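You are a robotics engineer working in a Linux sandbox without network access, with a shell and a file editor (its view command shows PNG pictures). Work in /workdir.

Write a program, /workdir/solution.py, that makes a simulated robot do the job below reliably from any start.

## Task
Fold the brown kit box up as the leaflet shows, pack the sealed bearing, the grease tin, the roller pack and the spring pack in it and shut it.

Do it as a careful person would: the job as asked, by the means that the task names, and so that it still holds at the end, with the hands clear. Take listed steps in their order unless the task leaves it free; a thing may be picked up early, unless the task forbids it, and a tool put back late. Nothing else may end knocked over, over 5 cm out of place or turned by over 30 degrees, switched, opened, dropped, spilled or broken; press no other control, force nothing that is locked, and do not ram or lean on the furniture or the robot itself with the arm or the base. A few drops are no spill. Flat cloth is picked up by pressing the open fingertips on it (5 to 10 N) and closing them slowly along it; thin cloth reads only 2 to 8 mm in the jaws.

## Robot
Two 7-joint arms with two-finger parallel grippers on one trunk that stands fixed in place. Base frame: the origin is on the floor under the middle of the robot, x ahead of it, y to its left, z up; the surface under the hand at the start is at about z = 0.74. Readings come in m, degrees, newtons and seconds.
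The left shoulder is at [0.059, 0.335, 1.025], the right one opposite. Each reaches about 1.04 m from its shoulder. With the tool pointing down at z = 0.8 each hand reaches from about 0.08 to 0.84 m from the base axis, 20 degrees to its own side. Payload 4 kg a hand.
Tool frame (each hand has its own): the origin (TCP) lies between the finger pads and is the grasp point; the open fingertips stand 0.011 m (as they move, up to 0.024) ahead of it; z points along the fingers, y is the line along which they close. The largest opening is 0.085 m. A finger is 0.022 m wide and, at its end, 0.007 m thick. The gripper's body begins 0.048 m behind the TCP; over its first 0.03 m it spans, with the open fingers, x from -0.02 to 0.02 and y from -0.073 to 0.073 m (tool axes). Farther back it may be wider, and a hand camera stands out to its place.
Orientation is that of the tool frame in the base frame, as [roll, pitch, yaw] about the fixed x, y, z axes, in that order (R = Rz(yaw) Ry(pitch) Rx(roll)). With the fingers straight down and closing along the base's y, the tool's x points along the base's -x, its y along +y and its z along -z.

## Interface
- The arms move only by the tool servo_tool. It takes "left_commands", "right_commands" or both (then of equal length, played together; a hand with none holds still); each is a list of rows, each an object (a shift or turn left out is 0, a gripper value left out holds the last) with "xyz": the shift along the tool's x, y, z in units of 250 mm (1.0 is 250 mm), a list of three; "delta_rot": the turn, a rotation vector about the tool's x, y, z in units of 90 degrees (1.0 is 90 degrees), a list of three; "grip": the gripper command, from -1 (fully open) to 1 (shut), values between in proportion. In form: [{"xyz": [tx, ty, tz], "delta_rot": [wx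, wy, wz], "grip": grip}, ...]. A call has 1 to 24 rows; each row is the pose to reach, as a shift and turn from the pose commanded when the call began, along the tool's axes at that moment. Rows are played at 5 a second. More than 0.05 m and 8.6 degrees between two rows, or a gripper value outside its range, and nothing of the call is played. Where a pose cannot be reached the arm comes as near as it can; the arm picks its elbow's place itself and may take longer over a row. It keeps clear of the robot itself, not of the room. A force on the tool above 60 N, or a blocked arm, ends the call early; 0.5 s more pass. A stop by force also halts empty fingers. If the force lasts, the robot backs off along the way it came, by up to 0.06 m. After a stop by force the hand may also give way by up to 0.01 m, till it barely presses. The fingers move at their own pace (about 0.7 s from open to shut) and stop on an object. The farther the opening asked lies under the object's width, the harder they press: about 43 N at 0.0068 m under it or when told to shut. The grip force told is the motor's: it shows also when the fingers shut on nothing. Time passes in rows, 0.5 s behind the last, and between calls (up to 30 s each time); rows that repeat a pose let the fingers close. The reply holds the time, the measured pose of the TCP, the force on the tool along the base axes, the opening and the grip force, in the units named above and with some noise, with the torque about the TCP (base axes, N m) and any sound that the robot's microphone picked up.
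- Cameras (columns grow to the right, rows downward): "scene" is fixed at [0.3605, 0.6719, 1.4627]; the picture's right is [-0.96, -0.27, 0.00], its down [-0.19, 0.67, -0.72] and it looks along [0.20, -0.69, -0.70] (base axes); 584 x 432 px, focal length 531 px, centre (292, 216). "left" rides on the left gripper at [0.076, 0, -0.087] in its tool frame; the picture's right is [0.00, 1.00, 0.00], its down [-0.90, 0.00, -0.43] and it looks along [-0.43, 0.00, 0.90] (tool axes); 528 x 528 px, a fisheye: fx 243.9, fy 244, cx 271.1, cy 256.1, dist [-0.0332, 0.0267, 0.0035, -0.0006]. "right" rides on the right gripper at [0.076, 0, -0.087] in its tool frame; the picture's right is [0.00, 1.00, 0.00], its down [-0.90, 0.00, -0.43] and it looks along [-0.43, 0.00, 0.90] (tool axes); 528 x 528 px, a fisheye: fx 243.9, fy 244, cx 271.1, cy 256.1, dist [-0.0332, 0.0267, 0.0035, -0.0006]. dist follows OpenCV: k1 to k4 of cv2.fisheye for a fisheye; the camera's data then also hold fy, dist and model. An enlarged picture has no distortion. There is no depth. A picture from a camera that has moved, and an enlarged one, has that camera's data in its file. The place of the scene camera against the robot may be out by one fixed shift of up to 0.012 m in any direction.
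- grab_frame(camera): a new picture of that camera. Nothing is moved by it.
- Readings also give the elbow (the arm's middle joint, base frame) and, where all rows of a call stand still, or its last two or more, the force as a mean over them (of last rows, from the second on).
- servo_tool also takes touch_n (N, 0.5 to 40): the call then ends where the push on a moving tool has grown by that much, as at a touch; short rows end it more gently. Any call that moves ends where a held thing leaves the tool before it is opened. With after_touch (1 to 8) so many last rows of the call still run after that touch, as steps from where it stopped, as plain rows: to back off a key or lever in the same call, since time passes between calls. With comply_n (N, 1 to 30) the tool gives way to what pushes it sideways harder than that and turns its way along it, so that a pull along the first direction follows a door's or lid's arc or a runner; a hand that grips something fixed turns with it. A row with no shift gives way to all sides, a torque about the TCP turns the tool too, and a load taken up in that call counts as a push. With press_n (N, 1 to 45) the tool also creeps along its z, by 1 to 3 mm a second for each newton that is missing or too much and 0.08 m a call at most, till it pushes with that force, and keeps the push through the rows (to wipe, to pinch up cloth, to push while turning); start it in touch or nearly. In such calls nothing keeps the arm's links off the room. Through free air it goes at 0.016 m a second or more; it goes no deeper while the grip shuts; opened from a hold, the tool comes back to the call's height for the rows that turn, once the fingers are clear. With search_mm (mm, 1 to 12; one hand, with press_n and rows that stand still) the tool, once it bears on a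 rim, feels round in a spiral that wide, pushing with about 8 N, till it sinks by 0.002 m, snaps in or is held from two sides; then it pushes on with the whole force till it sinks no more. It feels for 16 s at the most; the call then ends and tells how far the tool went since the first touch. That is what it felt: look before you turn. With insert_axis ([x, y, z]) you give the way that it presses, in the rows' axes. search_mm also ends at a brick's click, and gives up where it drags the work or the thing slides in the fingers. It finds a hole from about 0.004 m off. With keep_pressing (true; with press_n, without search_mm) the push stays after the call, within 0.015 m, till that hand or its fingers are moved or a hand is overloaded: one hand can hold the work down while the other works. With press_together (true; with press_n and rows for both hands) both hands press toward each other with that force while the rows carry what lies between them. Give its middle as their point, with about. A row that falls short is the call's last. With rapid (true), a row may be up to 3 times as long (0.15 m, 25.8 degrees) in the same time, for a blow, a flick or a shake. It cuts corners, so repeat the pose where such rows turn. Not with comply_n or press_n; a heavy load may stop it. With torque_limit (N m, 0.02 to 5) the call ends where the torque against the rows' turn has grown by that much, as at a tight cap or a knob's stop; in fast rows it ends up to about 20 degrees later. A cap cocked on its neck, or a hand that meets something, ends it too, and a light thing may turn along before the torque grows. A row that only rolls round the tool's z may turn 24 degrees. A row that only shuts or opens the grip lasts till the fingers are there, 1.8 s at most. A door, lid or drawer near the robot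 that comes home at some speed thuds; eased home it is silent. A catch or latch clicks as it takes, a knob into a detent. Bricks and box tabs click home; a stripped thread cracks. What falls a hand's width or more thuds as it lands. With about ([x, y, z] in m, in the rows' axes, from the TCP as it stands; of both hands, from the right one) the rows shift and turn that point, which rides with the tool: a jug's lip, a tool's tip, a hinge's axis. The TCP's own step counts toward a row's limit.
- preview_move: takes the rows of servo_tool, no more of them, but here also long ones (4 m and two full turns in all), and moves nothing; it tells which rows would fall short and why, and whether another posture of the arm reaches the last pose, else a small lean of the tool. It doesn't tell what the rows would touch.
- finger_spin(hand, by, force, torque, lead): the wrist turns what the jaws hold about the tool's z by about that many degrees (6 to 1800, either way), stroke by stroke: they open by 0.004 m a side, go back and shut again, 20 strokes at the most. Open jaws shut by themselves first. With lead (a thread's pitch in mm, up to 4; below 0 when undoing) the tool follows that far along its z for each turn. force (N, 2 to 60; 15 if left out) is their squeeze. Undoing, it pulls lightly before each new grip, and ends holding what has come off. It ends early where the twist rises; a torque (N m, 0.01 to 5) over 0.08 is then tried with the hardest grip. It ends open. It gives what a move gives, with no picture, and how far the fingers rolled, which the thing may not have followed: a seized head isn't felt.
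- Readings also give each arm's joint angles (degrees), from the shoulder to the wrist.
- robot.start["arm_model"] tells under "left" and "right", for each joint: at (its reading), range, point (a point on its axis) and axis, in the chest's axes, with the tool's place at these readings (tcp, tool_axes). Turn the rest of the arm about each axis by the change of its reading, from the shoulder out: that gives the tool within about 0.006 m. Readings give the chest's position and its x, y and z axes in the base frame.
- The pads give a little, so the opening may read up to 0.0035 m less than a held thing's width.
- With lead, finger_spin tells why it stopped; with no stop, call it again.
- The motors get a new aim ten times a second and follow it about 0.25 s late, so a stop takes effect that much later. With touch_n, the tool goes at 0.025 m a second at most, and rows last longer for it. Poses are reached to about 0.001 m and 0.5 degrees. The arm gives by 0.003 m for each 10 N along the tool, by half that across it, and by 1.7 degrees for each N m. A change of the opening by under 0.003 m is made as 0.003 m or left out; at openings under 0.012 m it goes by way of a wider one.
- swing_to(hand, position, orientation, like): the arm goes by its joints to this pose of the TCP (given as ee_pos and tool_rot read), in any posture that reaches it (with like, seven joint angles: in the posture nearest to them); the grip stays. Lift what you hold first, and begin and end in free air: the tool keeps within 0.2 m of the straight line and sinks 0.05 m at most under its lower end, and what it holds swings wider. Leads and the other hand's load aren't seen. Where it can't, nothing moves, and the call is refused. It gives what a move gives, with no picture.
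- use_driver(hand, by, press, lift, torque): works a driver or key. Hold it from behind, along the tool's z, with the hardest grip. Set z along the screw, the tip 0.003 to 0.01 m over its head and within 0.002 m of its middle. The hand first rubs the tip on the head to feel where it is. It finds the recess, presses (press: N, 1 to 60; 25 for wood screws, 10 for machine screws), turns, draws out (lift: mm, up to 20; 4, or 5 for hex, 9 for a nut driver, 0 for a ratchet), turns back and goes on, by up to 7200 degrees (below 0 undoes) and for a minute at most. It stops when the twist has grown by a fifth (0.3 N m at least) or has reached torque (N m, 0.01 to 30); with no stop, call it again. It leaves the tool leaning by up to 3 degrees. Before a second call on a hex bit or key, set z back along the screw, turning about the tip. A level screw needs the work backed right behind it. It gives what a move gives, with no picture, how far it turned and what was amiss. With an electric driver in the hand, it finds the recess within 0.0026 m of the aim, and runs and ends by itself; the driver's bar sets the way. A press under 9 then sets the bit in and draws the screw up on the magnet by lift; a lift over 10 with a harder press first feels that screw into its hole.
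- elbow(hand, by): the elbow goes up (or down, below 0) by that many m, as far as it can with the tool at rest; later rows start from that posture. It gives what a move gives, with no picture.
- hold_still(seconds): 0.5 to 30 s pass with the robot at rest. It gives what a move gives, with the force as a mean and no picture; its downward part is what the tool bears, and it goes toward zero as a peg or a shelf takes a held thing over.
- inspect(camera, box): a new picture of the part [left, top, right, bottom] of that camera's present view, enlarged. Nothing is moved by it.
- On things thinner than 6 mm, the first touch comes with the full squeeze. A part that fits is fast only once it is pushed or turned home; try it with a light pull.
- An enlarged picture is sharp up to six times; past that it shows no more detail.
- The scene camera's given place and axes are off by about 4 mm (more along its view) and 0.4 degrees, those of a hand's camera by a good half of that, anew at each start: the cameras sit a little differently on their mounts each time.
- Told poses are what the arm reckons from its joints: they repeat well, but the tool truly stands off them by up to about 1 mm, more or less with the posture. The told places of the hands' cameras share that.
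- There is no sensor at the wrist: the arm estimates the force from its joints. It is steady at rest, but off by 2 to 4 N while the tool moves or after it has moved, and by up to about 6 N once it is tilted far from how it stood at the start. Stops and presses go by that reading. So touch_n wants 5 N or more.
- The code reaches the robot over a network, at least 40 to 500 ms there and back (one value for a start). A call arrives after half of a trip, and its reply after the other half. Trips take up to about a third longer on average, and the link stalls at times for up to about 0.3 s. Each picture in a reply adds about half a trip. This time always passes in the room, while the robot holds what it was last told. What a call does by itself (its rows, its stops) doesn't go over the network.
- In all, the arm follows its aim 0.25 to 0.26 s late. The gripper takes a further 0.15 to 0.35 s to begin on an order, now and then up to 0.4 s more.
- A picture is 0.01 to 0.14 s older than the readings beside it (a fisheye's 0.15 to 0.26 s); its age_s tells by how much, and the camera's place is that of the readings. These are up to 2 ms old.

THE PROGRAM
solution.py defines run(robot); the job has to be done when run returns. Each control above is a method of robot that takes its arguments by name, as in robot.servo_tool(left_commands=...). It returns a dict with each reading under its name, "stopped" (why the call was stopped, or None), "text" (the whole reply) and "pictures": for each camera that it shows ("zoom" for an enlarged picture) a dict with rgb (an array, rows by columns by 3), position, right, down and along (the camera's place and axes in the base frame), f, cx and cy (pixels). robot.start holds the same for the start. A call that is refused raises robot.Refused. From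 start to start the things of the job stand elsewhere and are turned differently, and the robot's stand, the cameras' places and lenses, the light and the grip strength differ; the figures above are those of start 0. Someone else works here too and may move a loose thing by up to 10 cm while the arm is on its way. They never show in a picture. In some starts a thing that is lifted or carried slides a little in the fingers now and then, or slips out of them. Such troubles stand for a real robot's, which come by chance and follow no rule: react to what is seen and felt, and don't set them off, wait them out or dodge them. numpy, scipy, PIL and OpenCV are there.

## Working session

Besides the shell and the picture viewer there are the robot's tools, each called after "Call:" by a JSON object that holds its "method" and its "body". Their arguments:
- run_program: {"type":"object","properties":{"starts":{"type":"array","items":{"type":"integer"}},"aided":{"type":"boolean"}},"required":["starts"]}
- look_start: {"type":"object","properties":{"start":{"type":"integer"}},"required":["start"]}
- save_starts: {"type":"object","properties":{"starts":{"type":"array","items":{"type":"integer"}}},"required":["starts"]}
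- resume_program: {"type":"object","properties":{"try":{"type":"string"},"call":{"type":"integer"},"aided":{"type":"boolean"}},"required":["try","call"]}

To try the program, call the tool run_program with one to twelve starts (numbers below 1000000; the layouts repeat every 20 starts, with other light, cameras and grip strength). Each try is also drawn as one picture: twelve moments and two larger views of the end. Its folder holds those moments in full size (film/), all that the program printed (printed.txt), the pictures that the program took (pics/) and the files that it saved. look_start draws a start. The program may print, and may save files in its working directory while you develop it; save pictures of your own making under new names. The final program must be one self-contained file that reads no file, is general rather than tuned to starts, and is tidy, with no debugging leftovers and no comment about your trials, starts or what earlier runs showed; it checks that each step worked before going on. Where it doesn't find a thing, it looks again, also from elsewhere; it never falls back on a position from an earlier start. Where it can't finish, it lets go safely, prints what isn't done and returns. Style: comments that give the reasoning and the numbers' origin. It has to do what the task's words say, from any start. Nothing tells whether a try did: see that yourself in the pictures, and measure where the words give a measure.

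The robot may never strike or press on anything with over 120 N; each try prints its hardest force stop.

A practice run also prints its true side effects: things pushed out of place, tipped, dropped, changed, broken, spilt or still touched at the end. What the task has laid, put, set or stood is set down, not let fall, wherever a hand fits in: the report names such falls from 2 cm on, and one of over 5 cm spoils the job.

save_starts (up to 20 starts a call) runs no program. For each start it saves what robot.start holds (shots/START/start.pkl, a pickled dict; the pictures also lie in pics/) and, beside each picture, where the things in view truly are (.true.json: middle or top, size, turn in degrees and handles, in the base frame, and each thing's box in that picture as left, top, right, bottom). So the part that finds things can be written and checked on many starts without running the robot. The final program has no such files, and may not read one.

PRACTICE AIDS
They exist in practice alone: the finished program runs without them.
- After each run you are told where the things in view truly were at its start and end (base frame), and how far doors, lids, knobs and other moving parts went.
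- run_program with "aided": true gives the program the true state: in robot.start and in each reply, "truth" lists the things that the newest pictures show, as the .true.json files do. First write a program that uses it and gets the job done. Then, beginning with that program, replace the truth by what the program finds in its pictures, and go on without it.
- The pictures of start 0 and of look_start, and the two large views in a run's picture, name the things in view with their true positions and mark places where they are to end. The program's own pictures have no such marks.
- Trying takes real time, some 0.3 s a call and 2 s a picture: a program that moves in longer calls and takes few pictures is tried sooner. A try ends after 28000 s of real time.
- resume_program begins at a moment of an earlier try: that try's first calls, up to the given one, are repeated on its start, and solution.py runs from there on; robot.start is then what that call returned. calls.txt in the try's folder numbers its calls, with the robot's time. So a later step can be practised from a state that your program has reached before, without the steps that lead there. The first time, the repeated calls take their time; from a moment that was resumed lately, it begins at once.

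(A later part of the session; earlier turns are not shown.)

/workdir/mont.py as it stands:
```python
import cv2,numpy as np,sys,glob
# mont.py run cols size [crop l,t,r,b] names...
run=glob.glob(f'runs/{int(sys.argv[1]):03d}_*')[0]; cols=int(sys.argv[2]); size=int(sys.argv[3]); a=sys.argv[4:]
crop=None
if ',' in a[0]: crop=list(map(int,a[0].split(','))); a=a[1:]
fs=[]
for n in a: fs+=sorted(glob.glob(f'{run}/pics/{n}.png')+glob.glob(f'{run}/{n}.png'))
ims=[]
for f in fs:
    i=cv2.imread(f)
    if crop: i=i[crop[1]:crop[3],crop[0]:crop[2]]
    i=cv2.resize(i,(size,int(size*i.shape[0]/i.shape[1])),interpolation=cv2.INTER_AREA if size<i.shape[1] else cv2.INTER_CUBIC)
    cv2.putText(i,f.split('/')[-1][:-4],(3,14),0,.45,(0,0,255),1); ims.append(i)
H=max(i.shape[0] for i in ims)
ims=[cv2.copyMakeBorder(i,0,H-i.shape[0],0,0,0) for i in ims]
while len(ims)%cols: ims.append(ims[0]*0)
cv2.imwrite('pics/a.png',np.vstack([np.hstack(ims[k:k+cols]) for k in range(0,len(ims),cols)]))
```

```bash
cd /workdir; ls runs | tail -12; ls runs/045*/; cat runs/045*/printed.txt
```

```text
045_start0
045_start1
045_start10
045_start11
045_start2
045_start3
045_start4
045_start5
045_start6
045_start7
045_start8
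045_start9
runs/045_start0/:
calls.txt
film
film.png
pics
printed.txt
solution.py

runs/045_start1/:
calls.txt
film
film.png
pics
printed.txt
solution.py

runs/045_start10/:
calls.txt
film
film.png
pics
printed.txt
solution.py

runs/045_start11/:
calls.txt
film
film.png
pics
printed.txt
solution.py

runs/045_start2/:
calls.txt
film
film.png
pics
printed.txt
solution.py

runs/045_start3/:
calls.txt
film
film.png
pics
printed.txt
solution.py

runs/045_start4/:
calls.txt
film
film.png
pics
printed.txt
solution.py

runs/045_start5/:
calls.txt
film
film.png
pics
printed.txt
solution.py

runs/045_start6/:
calls.txt
film
film.png
pics
printed.txt
solution.py

runs/045_start7/:
calls.txt
film
film.png
pics
printed.txt
solution.py

runs/045_start8/:
calls.txt
film
film.png
pics
printed.txt
solution.py

runs/045_start9/:
calls.txt
film
film.png
pics
printed.txt
solution.py
18.9 [-18.3, -10.9, -42.9, 119.8, 4.8, 45.5, -28.0] [-18.1, -10.7, -42.8, 119.8, 5.0, 45.5, -28.6]
Traceback (most recent call last):
  File "solution.py", line 184, in run
    for c in ('left','right','scene'): grab(c,'survey')
                                       ~~~~^^^^^^^^^^^^
  File "solution.py", line 177, in grab
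    D.append(dict(tag=tag,cam=c,pic=r['pictures'][c if box is None else 'zoom'],truth=r.get('truth'),pose={h:(r[h+'_ee_pos'],r[h+'_tool_rot'],r[h+'_opening']) for h in HANDS}))
                                                                                                              ~^^^^^^^^^^^^^
KeyError: 'left_ee_pos'
19.4 [-19.3, -10.9, -43.5, 119.6, 4.0, 45.7, -27.4] [-19.1, -10.7, -43.7, 119.7, 4.8, 45.6, -28.3]
Traceback (most recent call last):
  File "solution.py", line 184, in run
    for c in ('left','right','scene'): grab(c,'survey')
                                       ~~~~^^^^^^^^^^^^
  File "solution.py", line 177, in grab
    D.append(dict(tag=tag,cam=c,pic=r['pictures'][c if box is None else 'zoom'],truth=r.get('truth'),pose={h:(r[h+'_ee_pos'],r[h+'_tool_rot'],r[h+'_opening']) for h in HANDS}))
                                                                                                              ~^^^^^^^^^^^^^
KeyError: 'left_ee_pos'
18.7 [-19.8, -11.2, -43.4, 120.0, 3.3, 45.1, -26.5] [-19.9, -11.2, -43.8, 119.9, 3.6, 45.3, -26.7]
Traceback (most recent call last):
  File "solution.py", line 184, in run
    for c in ('left','right','scene'): grab(c,'survey')
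                                       ~~~~^^^^^^^^^^^^
  File "solution.py", line 177, in grab
    D.append(dict(tag=tag,cam=c,pic=r['pictures'][c if box is None else 'zoom'],truth=r.get('truth'),pose={h:(r[h+'_ee_pos'],r[h+'_tool_rot'],r[h+'_opening']) for h in HANDS}))
                                                                                                              ~^^^^^^^^^^^^^
KeyError: 'left_ee_pos'
18.6 [-19.3, -10.9, -42.9, 119.7, 3.4, 45.5, -26.4] [-19.2, -10.8, -43.3, 119.6, 4.0, 45.7, -27.2]
Traceback (most recent call last):
  File "solution.py", line 184, in run
    for c in ('left','right','scene'): grab(c,'survey')
                                       ~~~~^^^^^^^^^^^^
  File "solution.py", line 177, in grab
    D.append(dict(tag=tag,cam=c,pic=r['pictures'][c if box is None else 'zoom'],truth=r.get('truth'),pose={h:(r[h+'_ee_pos'],r[h+'_tool_rot'],r[h+'_opening']) for h in HANDS}))
                                                                                                              ~^^^^^^^^^^^^^
KeyError: 'left_ee_pos'
18.9 [-18.1, -10.8, -42.5, 119.7, 4.4, 45.6, -27.7] [-18.9, -10.6, -43.5, 119.6, 4.6, 45.8, -28.0]
Traceback (most recent call last):
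  File "solution.py", line 184, in run
    for c in ('left','right','scene'): grab(c,'survey')
                                       ~~~~^^^^^^^^^^^^
  File "solution.py", line 177, in grab
    D.append(dict(tag=tag,cam=c,pic=r['pictures'][c if box is None else 'zoom'],truth=r.get('truth'),pose={h:(r[h+'_ee_pos'],r[h+'_tool_rot'],r[h+'_opening']) for h in HANDS}))
                                                                                                              ~^^^^^^^^^^^^^
KeyError: 'left_ee_pos'
18.6 [-17.7, -10.6, -42.5, 119.7, 5.0, 45.6, -28.4] [-19.3, -11.0, -43.5, 120.0, 4.1, 45.2, -27.2]
Traceback (most recent call last):
  File "solution.py", line 184, in run
    for c in ('left','right','scene'): grab(c,'survey')
                                       ~~~~^^^^^^^^^^^^
  File "solution.py", line 177, in grab
    D.append(dict(tag=tag,cam=c,pic=r['pictures'][c if box is None else 'zoom'],truth=r.get('truth'),pose={h:(r[h+'_ee_pos'],r[h+'_tool_rot'],r[h+'_opening']) for h in HANDS}))
                                                                                                              ~^^^^^^^^^^^^^
KeyError: 'left_ee_pos'
16.3 [-17.4, -10.9, -41.9, 119.9, 4.5, 45.4, -28.0] [-17.2, -10.5, -42.0, 119.7, 4.9, 45.7, -28.3]
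Traceback (most recent call last):
  File "solution.py", line 184, in run
    for c in ('left','right','scene'): grab(c,'survey')
                                       ~~~~^^^^^^^^^^^^
  File "solution.py", line 177, in grab
    D.append(dict(tag=tag,cam=c,pic=r['pictures'][c if box is None else 'zoom'],truth=r.get('truth'),pose={h:(r[h+'_ee_pos'],r[h+'_tool_rot'],r[h+'_opening']) for h in HANDS}))
                                                                                                              ~^^^^^^^^^^^^^
KeyError: 'left_ee_pos'
19.2 [-19.0, -11.1, -43.1, 119.9, 4.0, 45.2, -27.2] [-19.6, -11.0, -43.5, 119.8, 3.7, 45.5, -26.8]
Traceback (most recent call last):
  File "solution.py", line 184, in run
    for c in ('left','right','scene'): grab(c,'survey')
                                       ~~~~^^^^^^^^^^^^
  File "solution.py", line 177, in grab
    D.append(dict(tag=tag,cam=c,pic=r['pictures'][c if box is None else 'zoom'],truth=r.get('truth'),pose={h:(r[h+'_ee_pos'],r[h+'_tool_rot'],r[h+'_opening']) for h in HANDS}))
                                                                                                              ~^^^^^^^^^^^^^
KeyError: 'left_ee_pos'
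16.6 [-15.8, -10.3, -40.7, 119.7, 5.3, 45.8, -28.8] [-18.5, -10.8, -42.9, 119.8, 4.3, 45.6, -27.7]
Traceback (most recent call last):
  File "solution.py", line 184, in run
    for c in ('left','right','scene'): grab(c,'survey')
                                       ~~~~^^^^^^^^^^^^
  File "solution.py", line 177, in grab
    D.append(dict(tag=tag,cam=c,pic=r['pictures'][c if box is None else 'zoom'],truth=r.get('truth'),pose={h:(r[h+'_ee_pos'],r[h+'_tool_rot'],r[h+'_opening']) for h in HANDS}))
                                                                                                              ~^^^^^^^^^^^^^
KeyError: 'left_ee_pos'
16.9 [-16.7, -10.6, -41.7, 119.8, 5.3, 45.4, -28.8] [-18.8, -10.7, -42.9, 119.6, 4.0, 45.6, -27.2]
Traceback (most recent call last):
  File "solution.py", line 184, in run
    for c in ('left','right','scene'): grab(c,'survey')
                                       ~~~~^^^^^^^^^^^^
  File "solution.py", line 177, in grab
    D.append(dict(tag=tag,cam=c,pic=r['pictures'][c if box is None else 'zoom'],truth=r.get('truth'),pose={h:(r[h+'_ee_pos'],r[h+'_tool_rot'],r[h+'_opening']) for h in HANDS}))
                                                                                                              ~^^^^^^^^^^^^^
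KeyError: 'left_ee_pos'
16.3 [-16.9, -10.6, -41.8, 119.9, 5.3, 45.4, -28.6] [-17.9, -10.8, -42.5, 119.9, 4.8, 45.4, -28.0]
Traceback (most recent call last):
  File "solution.py", line 184, in run
    for c in ('left','right','scene'): grab(c,'survey')
                                       ~~~~^^^^^^^^^^^^
  File "solution.py", line 177, in grab
    D.append(dict(tag=tag,cam=c,pic=r['pictures'][c if box is None else 'zoom'],truth=r.get('truth'),pose={h:(r[h+'_ee_pos'],r[h+'_tool_rot'],r[h+'_opening']) for h in HANDS}))
                                                                                                              ~^^^^^^^^^^^^^
KeyError: 'left_ee_pos'
19.2 [-18.0, -10.6, -42.5, 119.7, 4.6, 45.5, -27.9] [-18.5, -11.0, -42.7, 120.0, 4.1, 45.2, -27.5]
Traceback (most recent call last):
  File "solution.py", line 184, in run
    for c in ('left','right','scene'): grab(c,'survey')
                                       ~~~~^^^^^^^^^^^^
  File "solution.py", line 177, in grab
    D.append(dict(tag=tag,cam=c,pic=r['pictures'][c if box is None else 'zoom'],truth=r.get('truth'),pose={h:(r[h+'_ee_pos'],r[h+'_tool_rot'],r[h+'_opening']) for h in HANDS}))
                                                                                                              ~^^^^^^^^^^^^^
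KeyError: 'left_ee_pos'
```

```bash
cd /workdir && rm -rf runs/045_* && sed -i "s/truth=r.get('truth'),pose={h:(r\[h+'_ee_pos'\],r\[h+'_tool_rot'\],r\[h+'_opening'\]) for h in HANDS}))/truth=r.get('truth'),pose={h:(a.reply[h+'_ee_pos'],a.reply[h+'_tool_rot'],a.reply[h+'_opening']) for h in HANDS}))/" t_survey.py && cat p1_core.py t_survey.py > solution.py
```

```text
(no output)
```

Call:
{"method": "run_program", "body": {"starts": [18], "aided": true}}

```text
start 18: the program ran to its end; ended at 29 s after 11 calls; force stops 0; side effects: none; picture: runs/046_start18/film.png
truly, at the start (base frame, m): brown kit box middle [0.408, 0.046, 0.741], turned 154.0 degrees; sealed bearing middle [0.327, 0.267, 0.749], turned -170.0 degrees; brown kit box inside top [0.408, 0.044, 0.743], turned 154.0 degrees; grease tin middle [0.524, 0.3, 0.75], turned -56.0 degrees; roller pack middle [0.462, -0.403, 0.751], turned -128.0 degrees; spring pack middle [0.588, -0.358, 0.751], turned 110.0 degrees; brown kit box inner wall middle [0.481, 0.196, 0.741], turned to 0.0 degrees (shut 90.0, open 0.0); brown kit box wall top middle [0.469, 0.171, 0.741], turned to -0.0 degrees (shut 90.0, open 0.0); brown kit box front wall middle [0.457, 0.146, 0.741], turned to -0.0 degrees (shut 90.0, open 0.0); brown kit box left front ear middle [0.553, 0.101, 0.741], turned to -0.0 degrees (shut 90.0, open 0.0); brown kit box right front ear middle [0.362, 0.193, 0.741], turned to -0.0 degrees (shut 90.0, open 0.0); box leaflet middle [0.735, 0.066, 0.873], turned -106.0 degrees; brown kit box left side middle [0.504, 0.0, 0.741], turned to -0.0 degrees (shut 90.0, open 0.0); brown kit box right side middle [0.313, 0.092, 0.741], turned to 0.0 degrees (shut 90.0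, open 0.0); brown kit box left lid wing middle [0.399, -0.195, 0.741], turned to 0.0 degrees (shut 90.0, open 0.0); brown kit box left back ear middle [0.456, -0.1, 0.741], turned to 0.0 degrees (shut 90.0, open 0.0)
truly, at the end (base frame, m): brown kit box middle [0.408, 0.046, 0.741], turned 154.0 degrees; sealed bearing middle [0.327, 0.267, 0.749], turned -170.0 degrees; brown kit box inside top [0.408, 0.044, 0.743], turned 154.0 degrees; grease tin middle [0.524, 0.3, 0.75], turned -56.0 degrees; roller pack middle [0.462, -0.403, 0.751], turned -128.0 degrees; spring pack middle [0.588, -0.358, 0.751], turned 110.0 degrees; brown kit box wall top middle [0.469, 0.171, 0.741], turned to -0.0 degrees (shut 90.0, open 0.0); brown kit box front wall middle [0.457, 0.146, 0.741], turned to -0.0 degrees (shut 90.0, open 0.0); brown kit box left back ear middle [0.456, -0.1, 0.741], turned to 0.0 degrees (shut 90.0, open 0.0); brown kit box inner wall middle [0.481, 0.196, 0.741], turned to 0.0 degrees (shut 90.0, open 0.0); brown kit box left front ear middle [0.553, 0.101, 0.741], turned to -0.0 degrees (shut 90.0, open 0.0); brown kit box left lid wing middle [0.399, -0.195, 0.741], turned to 0.0 degrees (shut 90.0, open 0.0); brown kit box left side middle [0.504, 0.0, 0.741], turned to -0.0 degrees (shut 90.0, open 0.0); brown kit box right front ear middle [0.362, 0.193, 0.741], turned to -0.0 degrees (shut 90.0, open 0.0); brown kit box back wall middle [0.36, -0.054, 0.741], turned to -0.0 degrees (shut 90.0, open 0.0); brown kit box lid middle [0.314, -0.15, 0.741], turned to 0.0 degrees (shut 90.0, open 0.0)
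truly, parts that move: brown kit box inner wall turns from 90 (shut) to 0 (open) degrees: 0 at the start, 0 to 0 on the way, 0 at the end; brown kit box wall top turns from 90 (shut) to 0 (open) degrees: -0 at the start, -0 to -0 on the way, -0 at the end; brown kit box front wall turns from 90 (shut) to 0 (open) degrees: -0 at the start, -0 to -0 on the way, -0 at the end; brown kit box left front ear turns from 90 (shut) to 0 (open) degrees: -0 at the start, -0 to -0 on the way, -0 at the end; brown kit box right front ear turns from 90 (shut) to 0 (open) degrees: -0 at the start, -0 to -0 on the way, -0 at the end; brown kit box left side turns from 90 (shut) to 0 (open) degrees: -0 at the start, -0 to -0 on the way, -0 at the end; brown kit box right side turns from 90 (shut) to 0 (open) degrees: 0 at the start, 0 to 0 on the way, 0 at the end; brown kit box left lid wing turns from 90 (shut) to 0 (open) degrees: 0 at the start, 0 to 0 on the way, 0 at the end
18.8 [-16.8, -10.5, -41.8, 119.9, 5.2, 45.5, -28.5] [-18.3, -10.7, -42.9, 119.8, 4.7, 45.6, -28.1]
23.8 [2.3, 31.8, -36.1, 90.5, 20.1, 64.5, -133.1] [2.4, 31.7, -35.9, 90.7, 20.0, 64.3, -133.2]
28.0 [-11.7, 41.7, -58.9, 92.2, 37.9, 68.3, -55.5] [-6.6, 42.4, -57.1, 89.5, 37.5, 69.1, -57.5]
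```

```bash
cd /workdir; ls runs | tail -1; ls runs/$(ls runs | tail -1)/ runs/$(ls runs | tail -1)/pics | head -30; python3 mont.py $(ls runs | tail -1 | cut -c1-3) 4 440 '00[1-9]*'
```

```text
046_start18
runs/046_start18/:
calls.txt
film
film.png
pics
printed.txt
solution.py
views.pkl

runs/046_start18/pics:
000_left.json
000_left.png
000_right.json
000_right.png
000_scene.json
000_scene.png
005_left.json
005_left.png
006_right.json
006_right.png
007_scene.json
007_scene.png
009_left.json
009_left.png
010_right.json
010_right.png
013_left.json
013_left.png
014_right.json
014_right.png
```

View /workdir/pics/a.png

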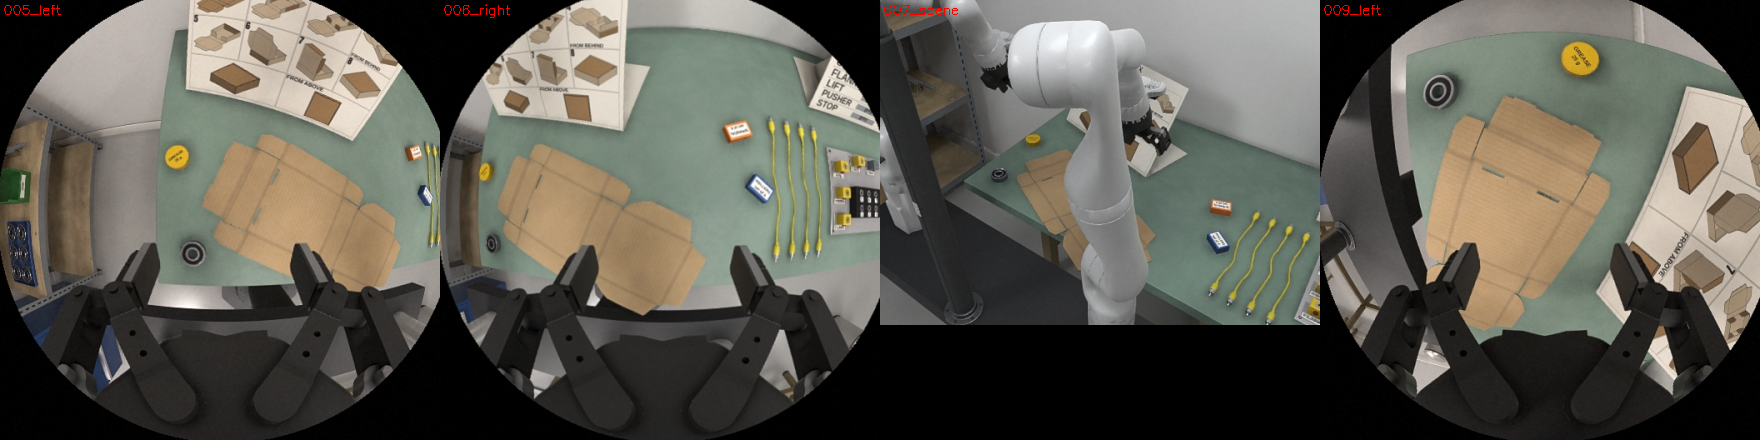

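Call:
{"method": "run_program", "body": {"starts": [1,3,4,8,13,14,19], "aided": true}}

```text
start 1: the program ran to its end; ended at 28 s after 11 calls; force stops 0; side effects: none; picture: runs/047_start1/film.png
truly, at the start (base frame, m): brown kit box middle [0.585, -0.049, 0.741], turned 168.0 degrees; sealed bearing middle [0.492, 0.238, 0.749], turned 2.0 degrees; brown kit box inside top [0.585, -0.05, 0.743], turned 168.0 degrees; grease tin middle [0.656, 0.216, 0.75], turned 49.0 degrees; roller pack middle [0.62, -0.423, 0.751], turned -109.0 degrees; spring pack middle [0.711, -0.353, 0.751], turned 76.0 degrees; brown kit box lid flap middle [0.516, -0.36, 0.741], turned to 0.0 degrees (shut 90.0, open 0.0); brown kit box lid middle [0.538, -0.261, 0.741], turned to 0.0 degrees (shut 90.0, open 0.0); brown kit box right front ear middle [0.506, 0.084, 0.741], turned to -0.0 degrees (shut 90.0, open 0.0); brown kit box left lid wing middle [0.631, -0.285, 0.741], turned to 0.0 degrees (shut 90.0, open 0.0); brown kit box right lid wing middle [0.444, -0.243, 0.741], turned to 0.0 degrees (shut 90.0, open 0.0); brown kit box inner wall middle [0.621, 0.114, 0.741], turned to 0.0 degrees (shut 90.0, open 0.0); brown kit box wall top middle [0.615, 0.087, 0.741], turned to -0.0 degrees (shut 90.0, open 0.0); yellow plug middle [0.469, -0.502, 0.747], turned -90.0 degrees; brown kit box front wall middle [0.609, 0.06, 0.741], turned to -0.0 degrees (shut 90.0, open 0.0); yellow lead middle [0.622, -0.502, 0.743]
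truly, at the end (base frame, m): brown kit box middle [0.585, -0.049, 0.741], turned 168.0 degrees; sealed bearing middle [0.492, 0.238, 0.749], turned 2.0 degrees; brown kit box inside top [0.585, -0.05, 0.743], turned 168.0 degrees; grease tin middle [0.656, 0.216, 0.75], turned 49.0 degrees; roller pack middle [0.62, -0.423, 0.751], turned -109.0 degrees; spring pack middle [0.711, -0.353, 0.751], turned 76.0 degrees; brown kit box right back ear middle [0.458, -0.134, 0.741], turned to 0.0 degrees (shut 90.0, open 0.0); brown kit box right front ear middle [0.506, 0.084, 0.741], turned to -0.0 degrees (shut 90.0, open 0.0); brown kit box back wall middle [0.561, -0.157, 0.741], turned to -0.0 degrees (shut 90.0, open 0.0); brown kit box right side middle [0.482, -0.026, 0.741], turned to 0.0 degrees (shut 90.0, open 0.0); brown kit box right lid wing middle [0.444, -0.243, 0.741], turned to 0.0 degrees (shut 90.0, open 0.0); brown kit box inner wall middle [0.621, 0.114, 0.741], turned to 0.0 degrees (shut 90.0, open 0.0); brown kit box wall top middle [0.615, 0.087, 0.741], turned to -0.0 degrees (shut 90.0, open 0.0); brown kit box front wall middle [0.609, 0.06, 0.741], turned to -0.0 degrees (shut 90.0, open 0.0); brown kit box lid middle [0.538, -0.261, 0.741], turned to 0.0 degrees (shut 90.0, open 0.0); brown kit box left back ear middle [0.665, -0.18, 0.741], turned to 0.0 degrees (shut 90.0, open 0.0)
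truly, parts that move: brown kit box lid flap turns from 90 (shut) to 0 (open) degrees: 0 at the start, 0 to 0 on the way, 0 at the end; brown kit box lid turns from 90 (shut) to 0 (open) degrees: 0 at the start, 0 to 0 on the way, 0 at the end; brown kit box right front ear turns from 90 (shut) to 0 (open) degrees: -0 at the start, -0 to -0 on the way, -0 at the end; brown kit box left lid wing turns from 90 (shut) to 0 (open) degrees: 0 at the start, 0 to 0 on the way, 0 at the end; brown kit box right lid wing turns from 90 (shut) to 0 (open) degrees: 0 at the start, 0 to 0 on the way, 0 at the end; brown kit box inner wall turns from 90 (shut) to 0 (open) degrees: 0 at the start, 0 to 0 on the way, 0 at the end; brown kit box wall top turns from 90 (shut) to 0 (open) degrees: -0 at the start, -0 to -0 on the way, -0 at the end; brown kit box front wall turns from 90 (shut) to 0 (open) degrees: -0 at the start, -0 to -0 on the way, -0 at the end
19.4 [-19.6, -10.9, -43.8, 119.7, 4.1, 45.5, -27.4] [-19.8, -11.0, -43.8, 119.9, 4.0, 45.3, -27.0]
23.6 [2.2, 31.6, -35.9, 90.9, 19.9, 64.0, -132.8] [2.1, 31.6, -36.0, 91.0, 20.0, 63.8, -133.1]
27.3 [-11.6, 41.7, -58.7, 92.1, 37.7, 68.2, -55.4] [-7.0, 42.6, -57.6, 89.6, 37.6, 69.0, -57.6]

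start 3: the program ran to its end; ended at 29 s after 11 calls; force stops 0; side effects: none; picture: runs/047_start3/film.png
truly, at the start (base frame, m): brown kit box middle [0.568, 0.016, 0.741], turned 152.0 degrees; sealed bearing middle [0.702, 0.244, 0.749], turned 133.0 degrees; brown kit box inside top [0.567, 0.014, 0.743], turned 152.0 degrees; grease tin middle [0.433, 0.254, 0.75], turned -131.0 degrees; roller pack middle [0.466, -0.343, 0.751], turned -97.0 degrees; spring pack middle [0.612, -0.391, 0.751], turned 43.0 degrees; brown kit box right front ear middle [0.527, 0.165, 0.741], turned to -0.0 degrees (shut 90.0, open 0.0); brown kit box right side middle [0.474, 0.066, 0.741], turned to 0.0 degrees (shut 90.0, open 0.0); brown kit box front wall middle [0.62, 0.114, 0.741], turned to -0.0 degrees (shut 90.0, open 0.0); brown kit box wall top middle [0.633, 0.139, 0.741], turned to -0.0 degrees (shut 90.0, open 0.0); brown kit box inner wall middle [0.646, 0.163, 0.741], turned to 0.0 degrees (shut 90.0, open 0.0); brown kit box right back ear middle [0.422, -0.032, 0.741], turned to 0.0 degrees (shut 90.0, open 0.0); brown kit box left front ear middle [0.714, 0.065, 0.741], turned to -0.0 degrees (shut 90.0, open 0.0); brown kit box lid middle [0.466, -0.176, 0.741], turned to 0.0 degrees (shut 90.0, open 0.0); brown kit box lid flap middle [0.418, -0.266, 0.741], turned to 0.0 degrees (shut 90.0, open 0.0); brown kit box right lid wing middle [0.38, -0.134, 0.741], turned to 0.0 degrees (shut 90.0, open 0.0)
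truly, at the end (base frame, m): brown kit box middle [0.568, 0.016, 0.741], turned 152.0 degrees; sealed bearing middle [0.702, 0.244, 0.749], turned 133.0 degrees; brown kit box inside top [0.567, 0.014, 0.743], turned 152.0 degrees; grease tin middle [0.433, 0.254, 0.75], turned -131.0 degrees; roller pack middle [0.466, -0.343, 0.751], turned -97.0 degrees; spring pack middle [0.612, -0.391, 0.751], turned 43.0 degrees; brown kit box right front ear middle [0.527, 0.165, 0.741], turned to -0.0 degrees (shut 90.0, open 0.0); brown kit box back wall middle [0.516, -0.082, 0.741], turned to -0.0 degrees (shut 90.0, open 0.0); brown kit box lid middle [0.466, -0.176, 0.741], turned to 0.0 degrees (shut 90.0, open 0.0); brown kit box right side middle [0.474, 0.066, 0.741], turned to 0.0 degrees (shut 90.0, open 0.0); brown kit box right back ear middle [0.422, -0.032, 0.741], turned to 0.0 degrees (shut 90.0, open 0.0); brown kit box right lid wing middle [0.38, -0.134, 0.741], turned to 0.0 degrees (shut 90.0, open 0.0); brown kit box left back ear middle [0.609, -0.132, 0.741], turned to 0.0 degrees (shut 90.0, open 0.0); brown kit box left lid wing middle [0.549, -0.224, 0.741], turned to 0.0 degrees (shut 90.0, open 0.0); brown kit box front wall middle [0.62, 0.114, 0.741], turned to -0.0 degrees (shut 90.0, open 0.0); brown kit box wall top middle [0.633, 0.139, 0.741], turned to -0.0 degrees (shut 90.0, open 0.0)
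truly, parts that move: brown kit box right front ear turns from 90 (shut) to 0 (open) degrees: -0 at the start, -0 to -0 on the way, -0 at the end; brown kit box right side turns from 90 (shut) to 0 (open) degrees: 0 at the start, 0 to 0 on the way, 0 at the end; brown kit box front wall turns from 90 (shut) to 0 (open) degrees: -0 at the start, -0 to -0 on the way, -0 at the end; brown kit box wall top turns from 90 (shut) to 0 (open) degrees: -0 at the start, -0 to -0 on the way, -0 at the end; brown kit box inner wall turns from 90 (shut) to 0 (open) degrees: 0 at the start, 0 to 0 on the way, 0 at the end; brown kit box right back ear turns from 90 (shut) to 0 (open) degrees: 0 at the start, 0 to 0 on the way, 0 at the end; brown kit box left front ear turns from 90 (shut) to 0 (open) degrees: -0 at the start, -0 to -0 on the way, -0 at the end; brown kit box lid turns from 90 (shut) to 0 (open) degrees: 0 at the start, 0 to 0 on the way, 0 at the end
18.6 [-19.4, -10.9, -43.6, 119.6, 4.1, 45.8, -27.2] [-19.3, -11.0, -43.5, 120.0, 4.1, 45.2, -27.2]
23.6 [1.9, 32.0, -36.8, 90.7, 20.7, 64.5, -133.5] [2.2, 31.8, -36.4, 90.9, 20.4, 64.3, -133.2]
27.8 [-11.6, 41.4, -58.4, 92.3, 37.4, 67.9, -55.2] [-7.0, 42.8, -57.9, 89.5, 38.0, 69.4, -57.9]

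start 4: the program ran to its end; ended at 25 s after 11 calls; force stops 0; side effects: none; picture: runs/047_start4/film.png
truly, at the start (base frame, m): brown kit box middle [0.534, 0.189, 0.741], turned 180.0 degrees; sealed bearing middle [0.307, 0.395, 0.749], turned 117.0 degrees; brown kit box inside top [0.534, 0.188, 0.743], turned 180.0 degrees; grease tin middle [0.489, 0.473, 0.75], turned 3.0 degrees; roller pack middle [0.32, -0.149, 0.751], turned -150.0 degrees; spring pack middle [0.554, -0.24, 0.751], turned -163.0 degrees; brown kit box inner wall middle [0.535, 0.356, 0.741], turned to 0.0 degrees (shut 90.0, open 0.0); brown kit box right lid wing middle [0.437, -0.031, 0.741], turned to 0.0 degrees (shut 90.0, open 0.0); brown kit box wall top middle [0.535, 0.329, 0.741], turned to -0.0 degrees (shut 90.0, open 0.0); brown kit box right front ear middle [0.429, 0.302, 0.741], turned to -0.0 degrees (shut 90.0, open 0.0); brown kit box right back ear middle [0.428, 0.079, 0.741], turned to 0.0 degrees (shut 90.0, open 0.0); brown kit box front wall middle [0.535, 0.301, 0.741], turned to -0.0 degrees (shut 90.0, open 0.0); brown kit box lid middle [0.533, -0.028, 0.741], turned to 0.0 degrees (shut 90.0, open 0.0); brown kit box back wall middle [0.534, 0.078, 0.741], turned to -0.0 degrees (shut 90.0, open 0.0); brown kit box left front ear middle [0.641, 0.301, 0.741], turned to -0.0 degrees (shut 90.0, open 0.0); brown kit box lid flap middle [0.533, -0.129, 0.741], turned to 0.0 degrees (shut 90.0, open 0.0)
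truly, at the end (base frame, m): brown kit box middle [0.534, 0.189, 0.741], turned 180.0 degrees; sealed bearing middle [0.307, 0.395, 0.749], turned 117.0 degrees; brown kit box inside top [0.534, 0.188, 0.743], turned 180.0 degrees; grease tin middle [0.489, 0.473, 0.75], turned 3.0 degrees; roller pack middle [0.32, -0.149, 0.751], turned -150.0 degrees; spring pack middle [0.554, -0.24, 0.751], turned -163.0 degrees; brown kit box lid flap middle [0.533, -0.129, 0.741], turned to 0.0 degrees (shut 90.0, open 0.0); brown kit box right side middle [0.428, 0.19, 0.741], turned to 0.0 degrees (shut 90.0, open 0.0); brown kit box back wall middle [0.534, 0.078, 0.741], turned to -0.0 degrees (shut 90.0, open 0.0); brown kit box right back ear middle [0.428, 0.079, 0.741], turned to 0.0 degrees (shut 90.0, open 0.0); brown kit box lid middle [0.533, -0.028, 0.741], turned to 0.0 degrees (shut 90.0, open 0.0); brown kit box right lid wing middle [0.437, -0.031, 0.741], turned to 0.0 degrees (shut 90.0, open 0.0); brown kit box left side middle [0.64, 0.189, 0.741], turned to 0.0 degrees (shut 90.0, open 0.0); brown kit box front wall middle [0.535, 0.301, 0.741], turned to -0.0 degrees (shut 90.0, open 0.0); brown kit box right front ear middle [0.429, 0.302, 0.741], turned to -0.0 degrees (shut 90.0, open 0.0); brown kit box left back ear middle [0.64, 0.078, 0.741], turned to 0.0 degrees (shut 90.0, open 0.0)
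truly, parts that move: brown kit box inner wall turns from 90 (shut) to 0 (open) degrees: 0 at the start, 0 to 0 on the way, 0 at the end; brown kit box right lid wing turns from 90 (shut) to 0 (open) degrees: 0 at the start, 0 to 0 on the way, 0 at the end; brown kit box wall top turns from 90 (shut) to 0 (open) degrees: -0 at the start, -0 to -0 on the way, -0 at the end; brown kit box right front ear turns from 90 (shut) to 0 (open) degrees: -0 at the start, -0 to -0 on the way, -0 at the end; brown kit box right back ear turns from 90 (shut) to 0 (open) degrees: 0 at the start, 0 to 0 on the way, 0 at the end; brown kit box front wall turns from 90 (shut) to 0 (open) degrees: -0 at the start, -0 to -0 on the way, -0 at the end; brown kit box lid turns from 90 (shut) to 0 (open) degrees: 0 at the start, 0 to 0 on the way, 0 at the end; brown kit box back wall turns from 90 (shut) to 0 (open) degrees: -0 at the start, -0 to -0 on the way, -0 at the end
16.2 [-17.0, -10.6, -41.6, 119.9, 4.8, 45.4, -28.3] [-17.4, -10.5, -42.3, 119.6, 5.1, 45.7, -28.6]
20.8 [2.2, 31.6, -36.1, 91.0, 20.1, 64.1, -133.2] [2.4, 31.7, -36.0, 90.9, 20.4, 64.2, -133.4]
24.7 [-11.8, 41.7, -58.9, 92.2, 37.7, 68.2, -55.2] [-7.1, 42.8, -58.2, 89.6, 38.1, 69.4, -58.3]

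start 8: the program ran to its end; ended at 25 s after 11 calls; force stops 0; side effects: none; picture: runs/047_start8/film.png
truly, at the start (base frame, m): brown kit box middle [0.586, 0.17, 0.741], turned 168.0 degrees; sealed bearing middle [0.491, 0.392, 0.749], turned 53.0 degrees; brown kit box inside top [0.586, 0.168, 0.743], turned 168.0 degrees; grease tin middle [0.763, 0.349, 0.75], turned 43.0 degrees; roller pack middle [0.446, -0.204, 0.751], turned -106.0 degrees; spring pack middle [0.774, -0.242, 0.751], turned -151.0 degrees; brown kit box right front ear middle [0.507, 0.302, 0.741], turned to -0.0 degrees (shut 90.0, open 0.0); brown kit box inner wall middle [0.622, 0.333, 0.741], turned to 0.0 degrees (shut 90.0, open 0.0); brown kit box wall top middle [0.616, 0.306, 0.741], turned to -0.0 degrees (shut 90.0, open 0.0); brown kit box lid flap middle [0.519, -0.142, 0.741], turned to 0.0 degrees (shut 90.0, open 0.0); brown kit box front wall middle [0.61, 0.278, 0.741], turned to -0.0 degrees (shut 90.0, open 0.0); brown kit box lid middle [0.54, -0.043, 0.741], turned to 0.0 degrees (shut 90.0, open 0.0); brown kit box right side middle [0.483, 0.192, 0.741], turned to 0.0 degrees (shut 90.0, open 0.0); brown kit box left lid wing middle [0.633, -0.066, 0.741], turned to 0.0 degrees (shut 90.0, open 0.0); brown kit box right lid wing middle [0.446, -0.025, 0.741], turned to 0.0 degrees (shut 90.0, open 0.0); yellow plug middle [0.469, -0.352, 0.747], turned -90.0 degrees
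truly, at the end (base frame, m): brown kit box middle [0.586, 0.17, 0.741], turned 168.0 degrees; sealed bearing middle [0.491, 0.392, 0.749], turned 53.0 degrees; brown kit box inside top [0.586, 0.168, 0.743], turned 168.0 degrees; grease tin middle [0.763, 0.349, 0.75], turned 43.0 degrees; roller pack middle [0.446, -0.204, 0.751], turned -106.0 degrees; spring pack middle [0.774, -0.242, 0.751], turned -151.0 degrees; brown kit box lid flap middle [0.519, -0.142, 0.741], turned to 0.0 degrees (shut 90.0, open 0.0); brown kit box right side middle [0.483, 0.192, 0.741], turned to 0.0 degrees (shut 90.0, open 0.0); brown kit box right back ear middle [0.459, 0.084, 0.741], turned to 0.0 degrees (shut 90.0, open 0.0); brown kit box lid middle [0.54, -0.043, 0.741], turned to 0.0 degrees (shut 90.0, open 0.0); brown kit box right lid wing middle [0.446, -0.025, 0.741], turned to 0.0 degrees (shut 90.0, open 0.0); brown kit box back wall middle [0.563, 0.061, 0.741], turned to -0.0 degrees (shut 90.0, open 0.0); brown kit box left lid wing middle [0.633, -0.066, 0.741], turned to 0.0 degrees (shut 90.0, open 0.0); brown kit box right front ear middle [0.507, 0.302, 0.741], turned to -0.0 degrees (shut 90.0, open 0.0); brown kit box front wall middle [0.61, 0.278, 0.741], turned to -0.0 degrees (shut 90.0, open 0.0); brown kit box left side middle [0.69, 0.147, 0.741], turned to 0.0 degrees (shut 90.0, open 0.0)
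truly, parts that move: brown kit box right front ear turns from 90 (shut) to 0 (open) degrees: -0 at the start, -0 to -0 on the way, -0 at the end; brown kit box inner wall turns from 90 (shut) to 0 (open) degrees: 0 at the start, 0 to 0 on the way, 0 at the end; brown kit box wall top turns from 90 (shut) to 0 (open) degrees: -0 at the start, -0 to -0 on the way, -0 at the end; brown kit box lid flap turns from 90 (shut) to 0 (open) degrees: 0 at the start, 0 to 0 on the way, 0 at the end; brown kit box front wall turns from 90 (shut) to 0 (open) degrees: -0 at the start, -0 to -0 on the way, -0 at the end; brown kit box lid turns from 90 (shut) to 0 (open) degrees: 0 at the start, 0 to 0 on the way, 0 at the end; brown kit box right side turns from 90 (shut) to 0 (open) degrees: 0 at the start, 0 to 0 on the way, 0 at the end; brown kit box left lid wing turns from 90 (shut) to 0 (open) degrees: 0 at the start, 0 to 0 on the way, 0 at the end
16.3 [-17.1, -10.5, -41.8, 119.7, 5.0, 45.6, -28.6] [-20.0, -10.8, -44.2, 119.6, 4.1, 45.7, -27.4]
20.8 [2.1, 31.7, -36.5, 90.8, 20.3, 64.3, -133.5] [2.4, 31.7, -36.1, 90.8, 20.3, 64.3, -133.5]
24.7 [-11.6, 41.5, -58.7, 92.3, 37.8, 68.1, -55.4] [-7.1, 42.8, -58.1, 89.7, 38.1, 69.4, -58.2]

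start 13: the program ran to its end; ended at 26 s after 11 calls; force stops 0; side effects: none; picture: runs/047_start13/film.png
truly, at the start (base frame, m): brown kit box middle [0.451, 0.114, 0.741], turned 139.0 degrees; sealed bearing middle [0.385, 0.38, 0.749], turned -143.0 degrees; brown kit box inside top [0.45, 0.113, 0.743], turned 139.0 degrees; grease tin middle [0.488, 0.403, 0.75], turned 17.0 degrees; roller pack middle [0.548, -0.274, 0.751], turned 84.0 degrees; spring pack middle [0.41, -0.198, 0.751], turned 44.0 degrees; brown kit box left back ear middle [0.458, -0.039, 0.741], turned to 0.0 degrees (shut 90.0, open 0.0); brown kit box left lid wing middle [0.379, -0.115, 0.741], turned to 0.0 degrees (shut 90.0, open 0.0); brown kit box inner wall middle [0.56, 0.24, 0.741], turned to -0.0 degrees (shut 90.0, open 0.0); brown kit box right front ear middle [0.445, 0.269, 0.741], turned to -0.0 degrees (shut 90.0, open 0.0); brown kit box wall top middle [0.542, 0.219, 0.741], turned to -0.0 degrees (shut 90.0, open 0.0); brown kit box left side middle [0.531, 0.045, 0.741], turned to -0.0 degrees (shut 90.0, open 0.0); yellow lead middle [0.522, -0.352, 0.743]; brown kit box front wall middle [0.524, 0.198, 0.741], turned to -0.0 degrees (shut 90.0, open 0.0); brown kit box back wall middle [0.378, 0.03, 0.741], turned to -0.0 degrees (shut 90.0, open 0.0); box leaflet middle [0.803, -0.037, 0.873], turned -106.0 degrees
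truly, at the end (base frame, m): brown kit box middle [0.451, 0.114, 0.741], turned 139.0 degrees; sealed bearing middle [0.385, 0.38, 0.749], turned -143.0 degrees; brown kit box inside top [0.45, 0.113, 0.743], turned 139.0 degrees; grease tin middle [0.488, 0.403, 0.75], turned 17.0 degrees; roller pack middle [0.548, -0.274, 0.751], turned 84.0 degrees; spring pack middle [0.41, -0.198, 0.751], turned 44.0 degrees; brown kit box front wall middle [0.524, 0.198, 0.741], turned to -0.0 degrees (shut 90.0, open 0.0); brown kit box wall top middle [0.542, 0.219, 0.741], turned to -0.0 degrees (shut 90.0, open 0.0); brown kit box left back ear middle [0.458, -0.039, 0.741], turned to 0.0 degrees (shut 90.0, open 0.0); brown kit box left lid wing middle [0.379, -0.115, 0.741], turned to 0.0 degrees (shut 90.0, open 0.0); brown kit box left side middle [0.531, 0.045, 0.741], turned to -0.0 degrees (shut 90.0, open 0.0); brown kit box inner wall middle [0.56, 0.24, 0.741], turned to -0.0 degrees (shut 90.0, open 0.0); brown kit box left front ear middle [0.605, 0.13, 0.741], turned to -0.0 degrees (shut 90.0, open 0.0); brown kit box right side middle [0.371, 0.184, 0.741], turned to 0.0 degrees (shut 90.0, open 0.0); brown kit box right front ear middle [0.445, 0.269, 0.741], turned to -0.0 degrees (shut 90.0, open 0.0); brown kit box back wall middle [0.378, 0.03, 0.741], turned to -0.0 degrees (shut 90.0, open 0.0)
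truly, parts that move: brown kit box left back ear turns from 90 (shut) to 0 (open) degrees: 0 at the start, 0 to 0 on the way, 0 at the end; brown kit box left lid wing turns from 90 (shut) to 0 (open) degrees: 0 at the start, 0 to 0 on the way, 0 at the end; brown kit box inner wall turns from 90 (shut) to 0 (open) degrees: -0 at the start, -0 to -0 on the way, -0 at the end; brown kit box right front ear turns from 90 (shut) to 0 (open) degrees: -0 at the start, -0 to -0 on the way, -0 at the end; brown kit box wall top turns from 90 (shut) to 0 (open) degrees: -0 at the start, -0 to -0 on the way, -0 at the end; brown kit box left side turns from 90 (shut) to 0 (open) degrees: -0 at the start, -0 to -0 on the way, -0 at the end; brown kit box front wall turns from 90 (shut) to 0 (open) degrees: -0 at the start, -0 to -0 on the way, -0 at the end; brown kit box back wall turns from 90 (shut) to 0 (open) degrees: -0 at the start, -0 to -0 on the way, -0 at the end
16.7 [-16.4, -10.5, -41.2, 119.9, 5.1, 45.5, -28.6] [-19.7, -10.9, -44.0, 119.6, 4.2, 45.7, -27.5]
21.3 [2.0, 31.8, -36.4, 90.8, 20.2, 64.2, -133.0] [1.7, 31.9, -36.8, 90.9, 20.5, 64.3, -133.3]
25.2 [-11.8, 41.7, -59.0, 92.2, 38.0, 68.3, -55.5] [-6.6, 42.5, -57.2, 89.5, 37.6, 69.2, -57.9]

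start 14: the program ran to its end; ended at 32 s after 11 calls; force stops 0; side effects: none; picture: runs/047_start14/film.png
truly, at the start (base frame, m): brown kit box middle [0.576, -0.012, 0.741], turned 176.0 degrees; sealed bearing middle [0.682, 0.298, 0.749], turned -146.0 degrees; brown kit box inside top [0.576, -0.014, 0.743], turned 176.0 degrees; grease tin middle [0.448, 0.281, 0.75], turned -159.0 degrees; roller pack middle [0.449, -0.339, 0.751], turned -174.0 degrees; spring pack middle [0.406, -0.148, 0.751], turned -122.0 degrees; brown kit box right lid wing middle [0.466, -0.226, 0.741], turned to 0.0 degrees (shut 90.0, open 0.0); brown kit box lid middle [0.562, -0.229, 0.741], turned to 0.0 degrees (shut 90.0, open 0.0); brown kit box right back ear middle [0.464, -0.116, 0.741], turned to 0.0 degrees (shut 90.0, open 0.0); brown kit box back wall middle [0.569, -0.123, 0.741], turned to -0.0 degrees (shut 90.0, open 0.0); brown kit box lid flap middle [0.556, -0.33, 0.741], turned to 0.0 degrees (shut 90.0, open 0.0); brown kit box left lid wing middle [0.658, -0.238, 0.741], turned to 0.0 degrees (shut 90.0, open 0.0); brown kit box inner wall middle [0.587, 0.154, 0.741], turned to 0.0 degrees (shut 90.0, open 0.0); brown kit box right front ear middle [0.478, 0.107, 0.741], turned to -0.0 degrees (shut 90.0, open 0.0); brown kit box left back ear middle [0.675, -0.129, 0.741], turned to 0.0 degrees (shut 90.0, open 0.0); brown kit box wall top middle [0.585, 0.127, 0.741], turned to -0.0 degrees (shut 90.0, open 0.0)
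truly, at the end (base frame, m): brown kit box middle [0.576, -0.012, 0.741], turned 176.0 degrees; sealed bearing middle [0.682, 0.298, 0.749], turned -146.0 degrees; brown kit box inside top [0.576, -0.014, 0.743], turned 176.0 degrees; grease tin middle [0.448, 0.281, 0.75], turned -159.0 degrees; roller pack middle [0.449, -0.339, 0.751], turned -174.0 degrees; spring pack middle [0.406, -0.148, 0.751], turned -122.0 degrees; brown kit box right back ear middle [0.464, -0.116, 0.741], turned to 0.0 degrees (shut 90.0, open 0.0); brown kit box right front ear middle [0.478, 0.107, 0.741], turned to -0.0 degrees (shut 90.0, open 0.0); brown kit box back wall middle [0.569, -0.123, 0.741], turned to -0.0 degrees (shut 90.0, open 0.0); brown kit box inner wall middle [0.587, 0.154, 0.741], turned to 0.0 degrees (shut 90.0, open 0.0); brown kit box wall top middle [0.585, 0.127, 0.741], turned to -0.0 degrees (shut 90.0, open 0.0); brown kit box front wall middle [0.584, 0.099, 0.741], turned to -0.0 degrees (shut 90.0, open 0.0); brown kit box right lid wing middle [0.466, -0.226, 0.741], turned to 0.0 degrees (shut 90.0, open 0.0); brown kit box right side middle [0.471, -0.005, 0.741], turned to 0.0 degrees (shut 90.0, open 0.0); brown kit box lid middle [0.562, -0.229, 0.741], turned to 0.0 degrees (shut 90.0, open 0.0); brown kit box left back ear middle [0.675, -0.129, 0.741], turned to 0.0 degrees (shut 90.0, open 0.0)
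truly, parts that move: brown kit box right lid wing turns from 90 (shut) to 0 (open) degrees: 0 at the start, 0 to 0 on the way, 0 at the end; brown kit box lid turns from 90 (shut) to 0 (open) degrees: 0 at the start, 0 to 0 on the way, 0 at the end; brown kit box right back ear turns from 90 (shut) to 0 (open) degrees: 0 at the start, 0 to 0 on the way, 0 at the end; brown kit box back wall turns from 90 (shut) to 0 (open) degrees: -0 at the start, -0 to -0 on the way, -0 at the end; brown kit box lid flap turns from 90 (shut) to 0 (open) degrees: 0 at the start, 0 to 0 on the way, 0 at the end; brown kit box left lid wing turns from 90 (shut) to 0 (open) degrees: 0 at the start, 0 to 0 on the way, 0 at the end; brown kit box inner wall turns from 90 (shut) to 0 (open) degrees: 0 at the start, 0 to 0 on the way, 0 at the end; brown kit box right front ear turns from 90 (shut) to 0 (open) degrees: -0 at the start, -0 to -0 on the way, -0 at the end
19.9 [-18.8, -10.8, -43.3, 119.7, 4.7, 45.7, -28.2] [-19.9, -11.1, -43.9, 119.8, 3.8, 45.5, -26.9]
25.9 [1.9, 31.7, -36.7, 91.1, 20.7, 64.1, -133.7] [2.2, 31.6, -36.1, 90.9, 20.1, 64.1, -133.0]
30.7 [-11.6, 41.2, -58.2, 92.5, 37.4, 67.5, -55.1] [-6.8, 42.7, -57.6, 89.5, 37.9, 69.3, -58.1]

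start 19: the program ran to its end; ended at 28 s after 11 calls; force stops 0; side effects: none; picture: runs/047_start19/film.png
truly, at the start (base frame, m): brown kit box middle [0.481, 0.07, 0.741], turned -172.0 degrees; sealed bearing middle [0.338, 0.393, 0.749], turned 10.0 degrees; brown kit box inside top [0.481, 0.069, 0.743], turned -172.0 degrees; grease tin middle [0.441, 0.383, 0.75], turned -137.0 degrees; roller pack middle [0.67, -0.181, 0.751], turned 74.0 degrees; spring pack middle [0.313, -0.018, 0.751], turned -61.0 degrees; brown kit box lid middle [0.512, -0.145, 0.741], turned to 0.0 degrees (shut 90.0, open 0.0); brown kit box back wall middle [0.497, -0.04, 0.741], turned to -0.0 degrees (shut 90.0, open 0.0); brown kit box left lid wing middle [0.608, -0.134, 0.741], turned to 0.0 degrees (shut 90.0, open 0.0); brown kit box left back ear middle [0.602, -0.024, 0.741], turned to 0.0 degrees (shut 90.0, open 0.0); brown kit box right lid wing middle [0.418, -0.162, 0.741], turned to 0.0 degrees (shut 90.0, open 0.0); brown kit box right back ear middle [0.392, -0.055, 0.741], turned to 0.0 degrees (shut 90.0, open 0.0); brown kit box lid flap middle [0.527, -0.245, 0.741], turned to 0.0 degrees (shut 90.0, open 0.0); brown kit box left side middle [0.586, 0.086, 0.741], turned to 0.0 degrees (shut 90.0, open 0.0); brown kit box right side middle [0.376, 0.055, 0.741], turned to 0.0 degrees (shut 90.0, open 0.0); box leaflet middle [0.797, 0.084, 0.873], turned -90.0 degrees
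truly, at the end (base frame, m): brown kit box middle [0.481, 0.07, 0.741], turned -172.0 degrees; sealed bearing middle [0.338, 0.393, 0.749], turned 10.0 degrees; brown kit box inside top [0.481, 0.069, 0.743], turned -172.0 degrees; grease tin middle [0.441, 0.383, 0.75], turned -137.0 degrees; roller pack middle [0.67, -0.181, 0.751], turned 74.0 degrees; spring pack middle [0.313, -0.018, 0.751], turned -61.0 degrees; brown kit box lid middle [0.512, -0.145, 0.741], turned to 0.0 degrees (shut 90.0, open 0.0); brown kit box front wall middle [0.465, 0.18, 0.741], turned to -0.0 degrees (shut 90.0, open 0.0); brown kit box wall top middle [0.461, 0.208, 0.741], turned to -0.0 degrees (shut 90.0, open 0.0); brown kit box back wall middle [0.497, -0.04, 0.741], turned to -0.0 degrees (shut 90.0, open 0.0); brown kit box right lid wing middle [0.418, -0.162, 0.741], turned to 0.0 degrees (shut 90.0, open 0.0); brown kit box inner wall middle [0.457, 0.235, 0.741], turned to 0.0 degrees (shut 90.0, open 0.0); brown kit box left front ear middle [0.57, 0.197, 0.741], turned to -0.0 degrees (shut 90.0, open 0.0); brown kit box left side middle [0.586, 0.086, 0.741], turned to 0.0 degrees (shut 90.0, open 0.0); brown kit box left lid wing middle [0.608, -0.134, 0.741], turned to 0.0 degrees (shut 90.0, open 0.0); brown kit box right back ear middle [0.392, -0.055, 0.741], turned to 0.0 degrees (shut 90.0, open 0.0)
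truly, parts that move: brown kit box lid turns from 90 (shut) to 0 (open) degrees: 0 at the start, 0 to 0 on the way, 0 at the end; brown kit box back wall turns from 90 (shut) to 0 (open) degrees: -0 at the start, -0 to -0 on the way, -0 at the end; brown kit box left lid wing turns from 90 (shut) to 0 (open) degrees: 0 at the start, 0 to 0 on the way, 0 at the end; brown kit box left back ear turns from 90 (shut) to 0 (open) degrees: 0 at the start, 0 to 0 on the way, 0 at the end; brown kit box right lid wing turns from 90 (shut) to 0 (open) degrees: 0 at the start, 0 to 0 on the way, 0 at the end; brown kit box right back ear turns from 90 (shut) to 0 (open) degrees: 0 at the start, 0 to 0 on the way, 0 at the end; brown kit box lid flap turns from 90 (shut) to 0 (open) degrees: 0 at the start, 0 to 0 on the way, 0 at the end; brown kit box left side turns from 90 (shut) to 0 (open) degrees: 0 at the start, 0 to 0 on the way, 0 at the end
16.8 [-17.7, -10.8, -42.2, 119.9, 4.6, 45.3, -28.2] [-18.6, -11.0, -42.7, 120.1, 4.1, 45.1, -27.5]
22.3 [2.1, 31.9, -36.6, 90.7, 20.5, 64.5, -133.5] [2.2, 31.7, -36.3, 90.9, 20.5, 64.3, -133.4]
27.0 [-11.5, 41.5, -58.6, 92.2, 37.7, 68.1, -55.4] [-6.7, 42.5, -57.5, 89.6, 37.8, 69.1, -58.1]
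```

```bash
cd /workdir; mkdir -p views; for d in runs/046_* runs/047_*; do cp $d/views.pkl views/${d##*start}.pkl; done; ls views
```

```text
1.pkl
13.pkl
14.pkl
18.pkl
19.pkl
3.pkl
4.pkl
8.pkl
```

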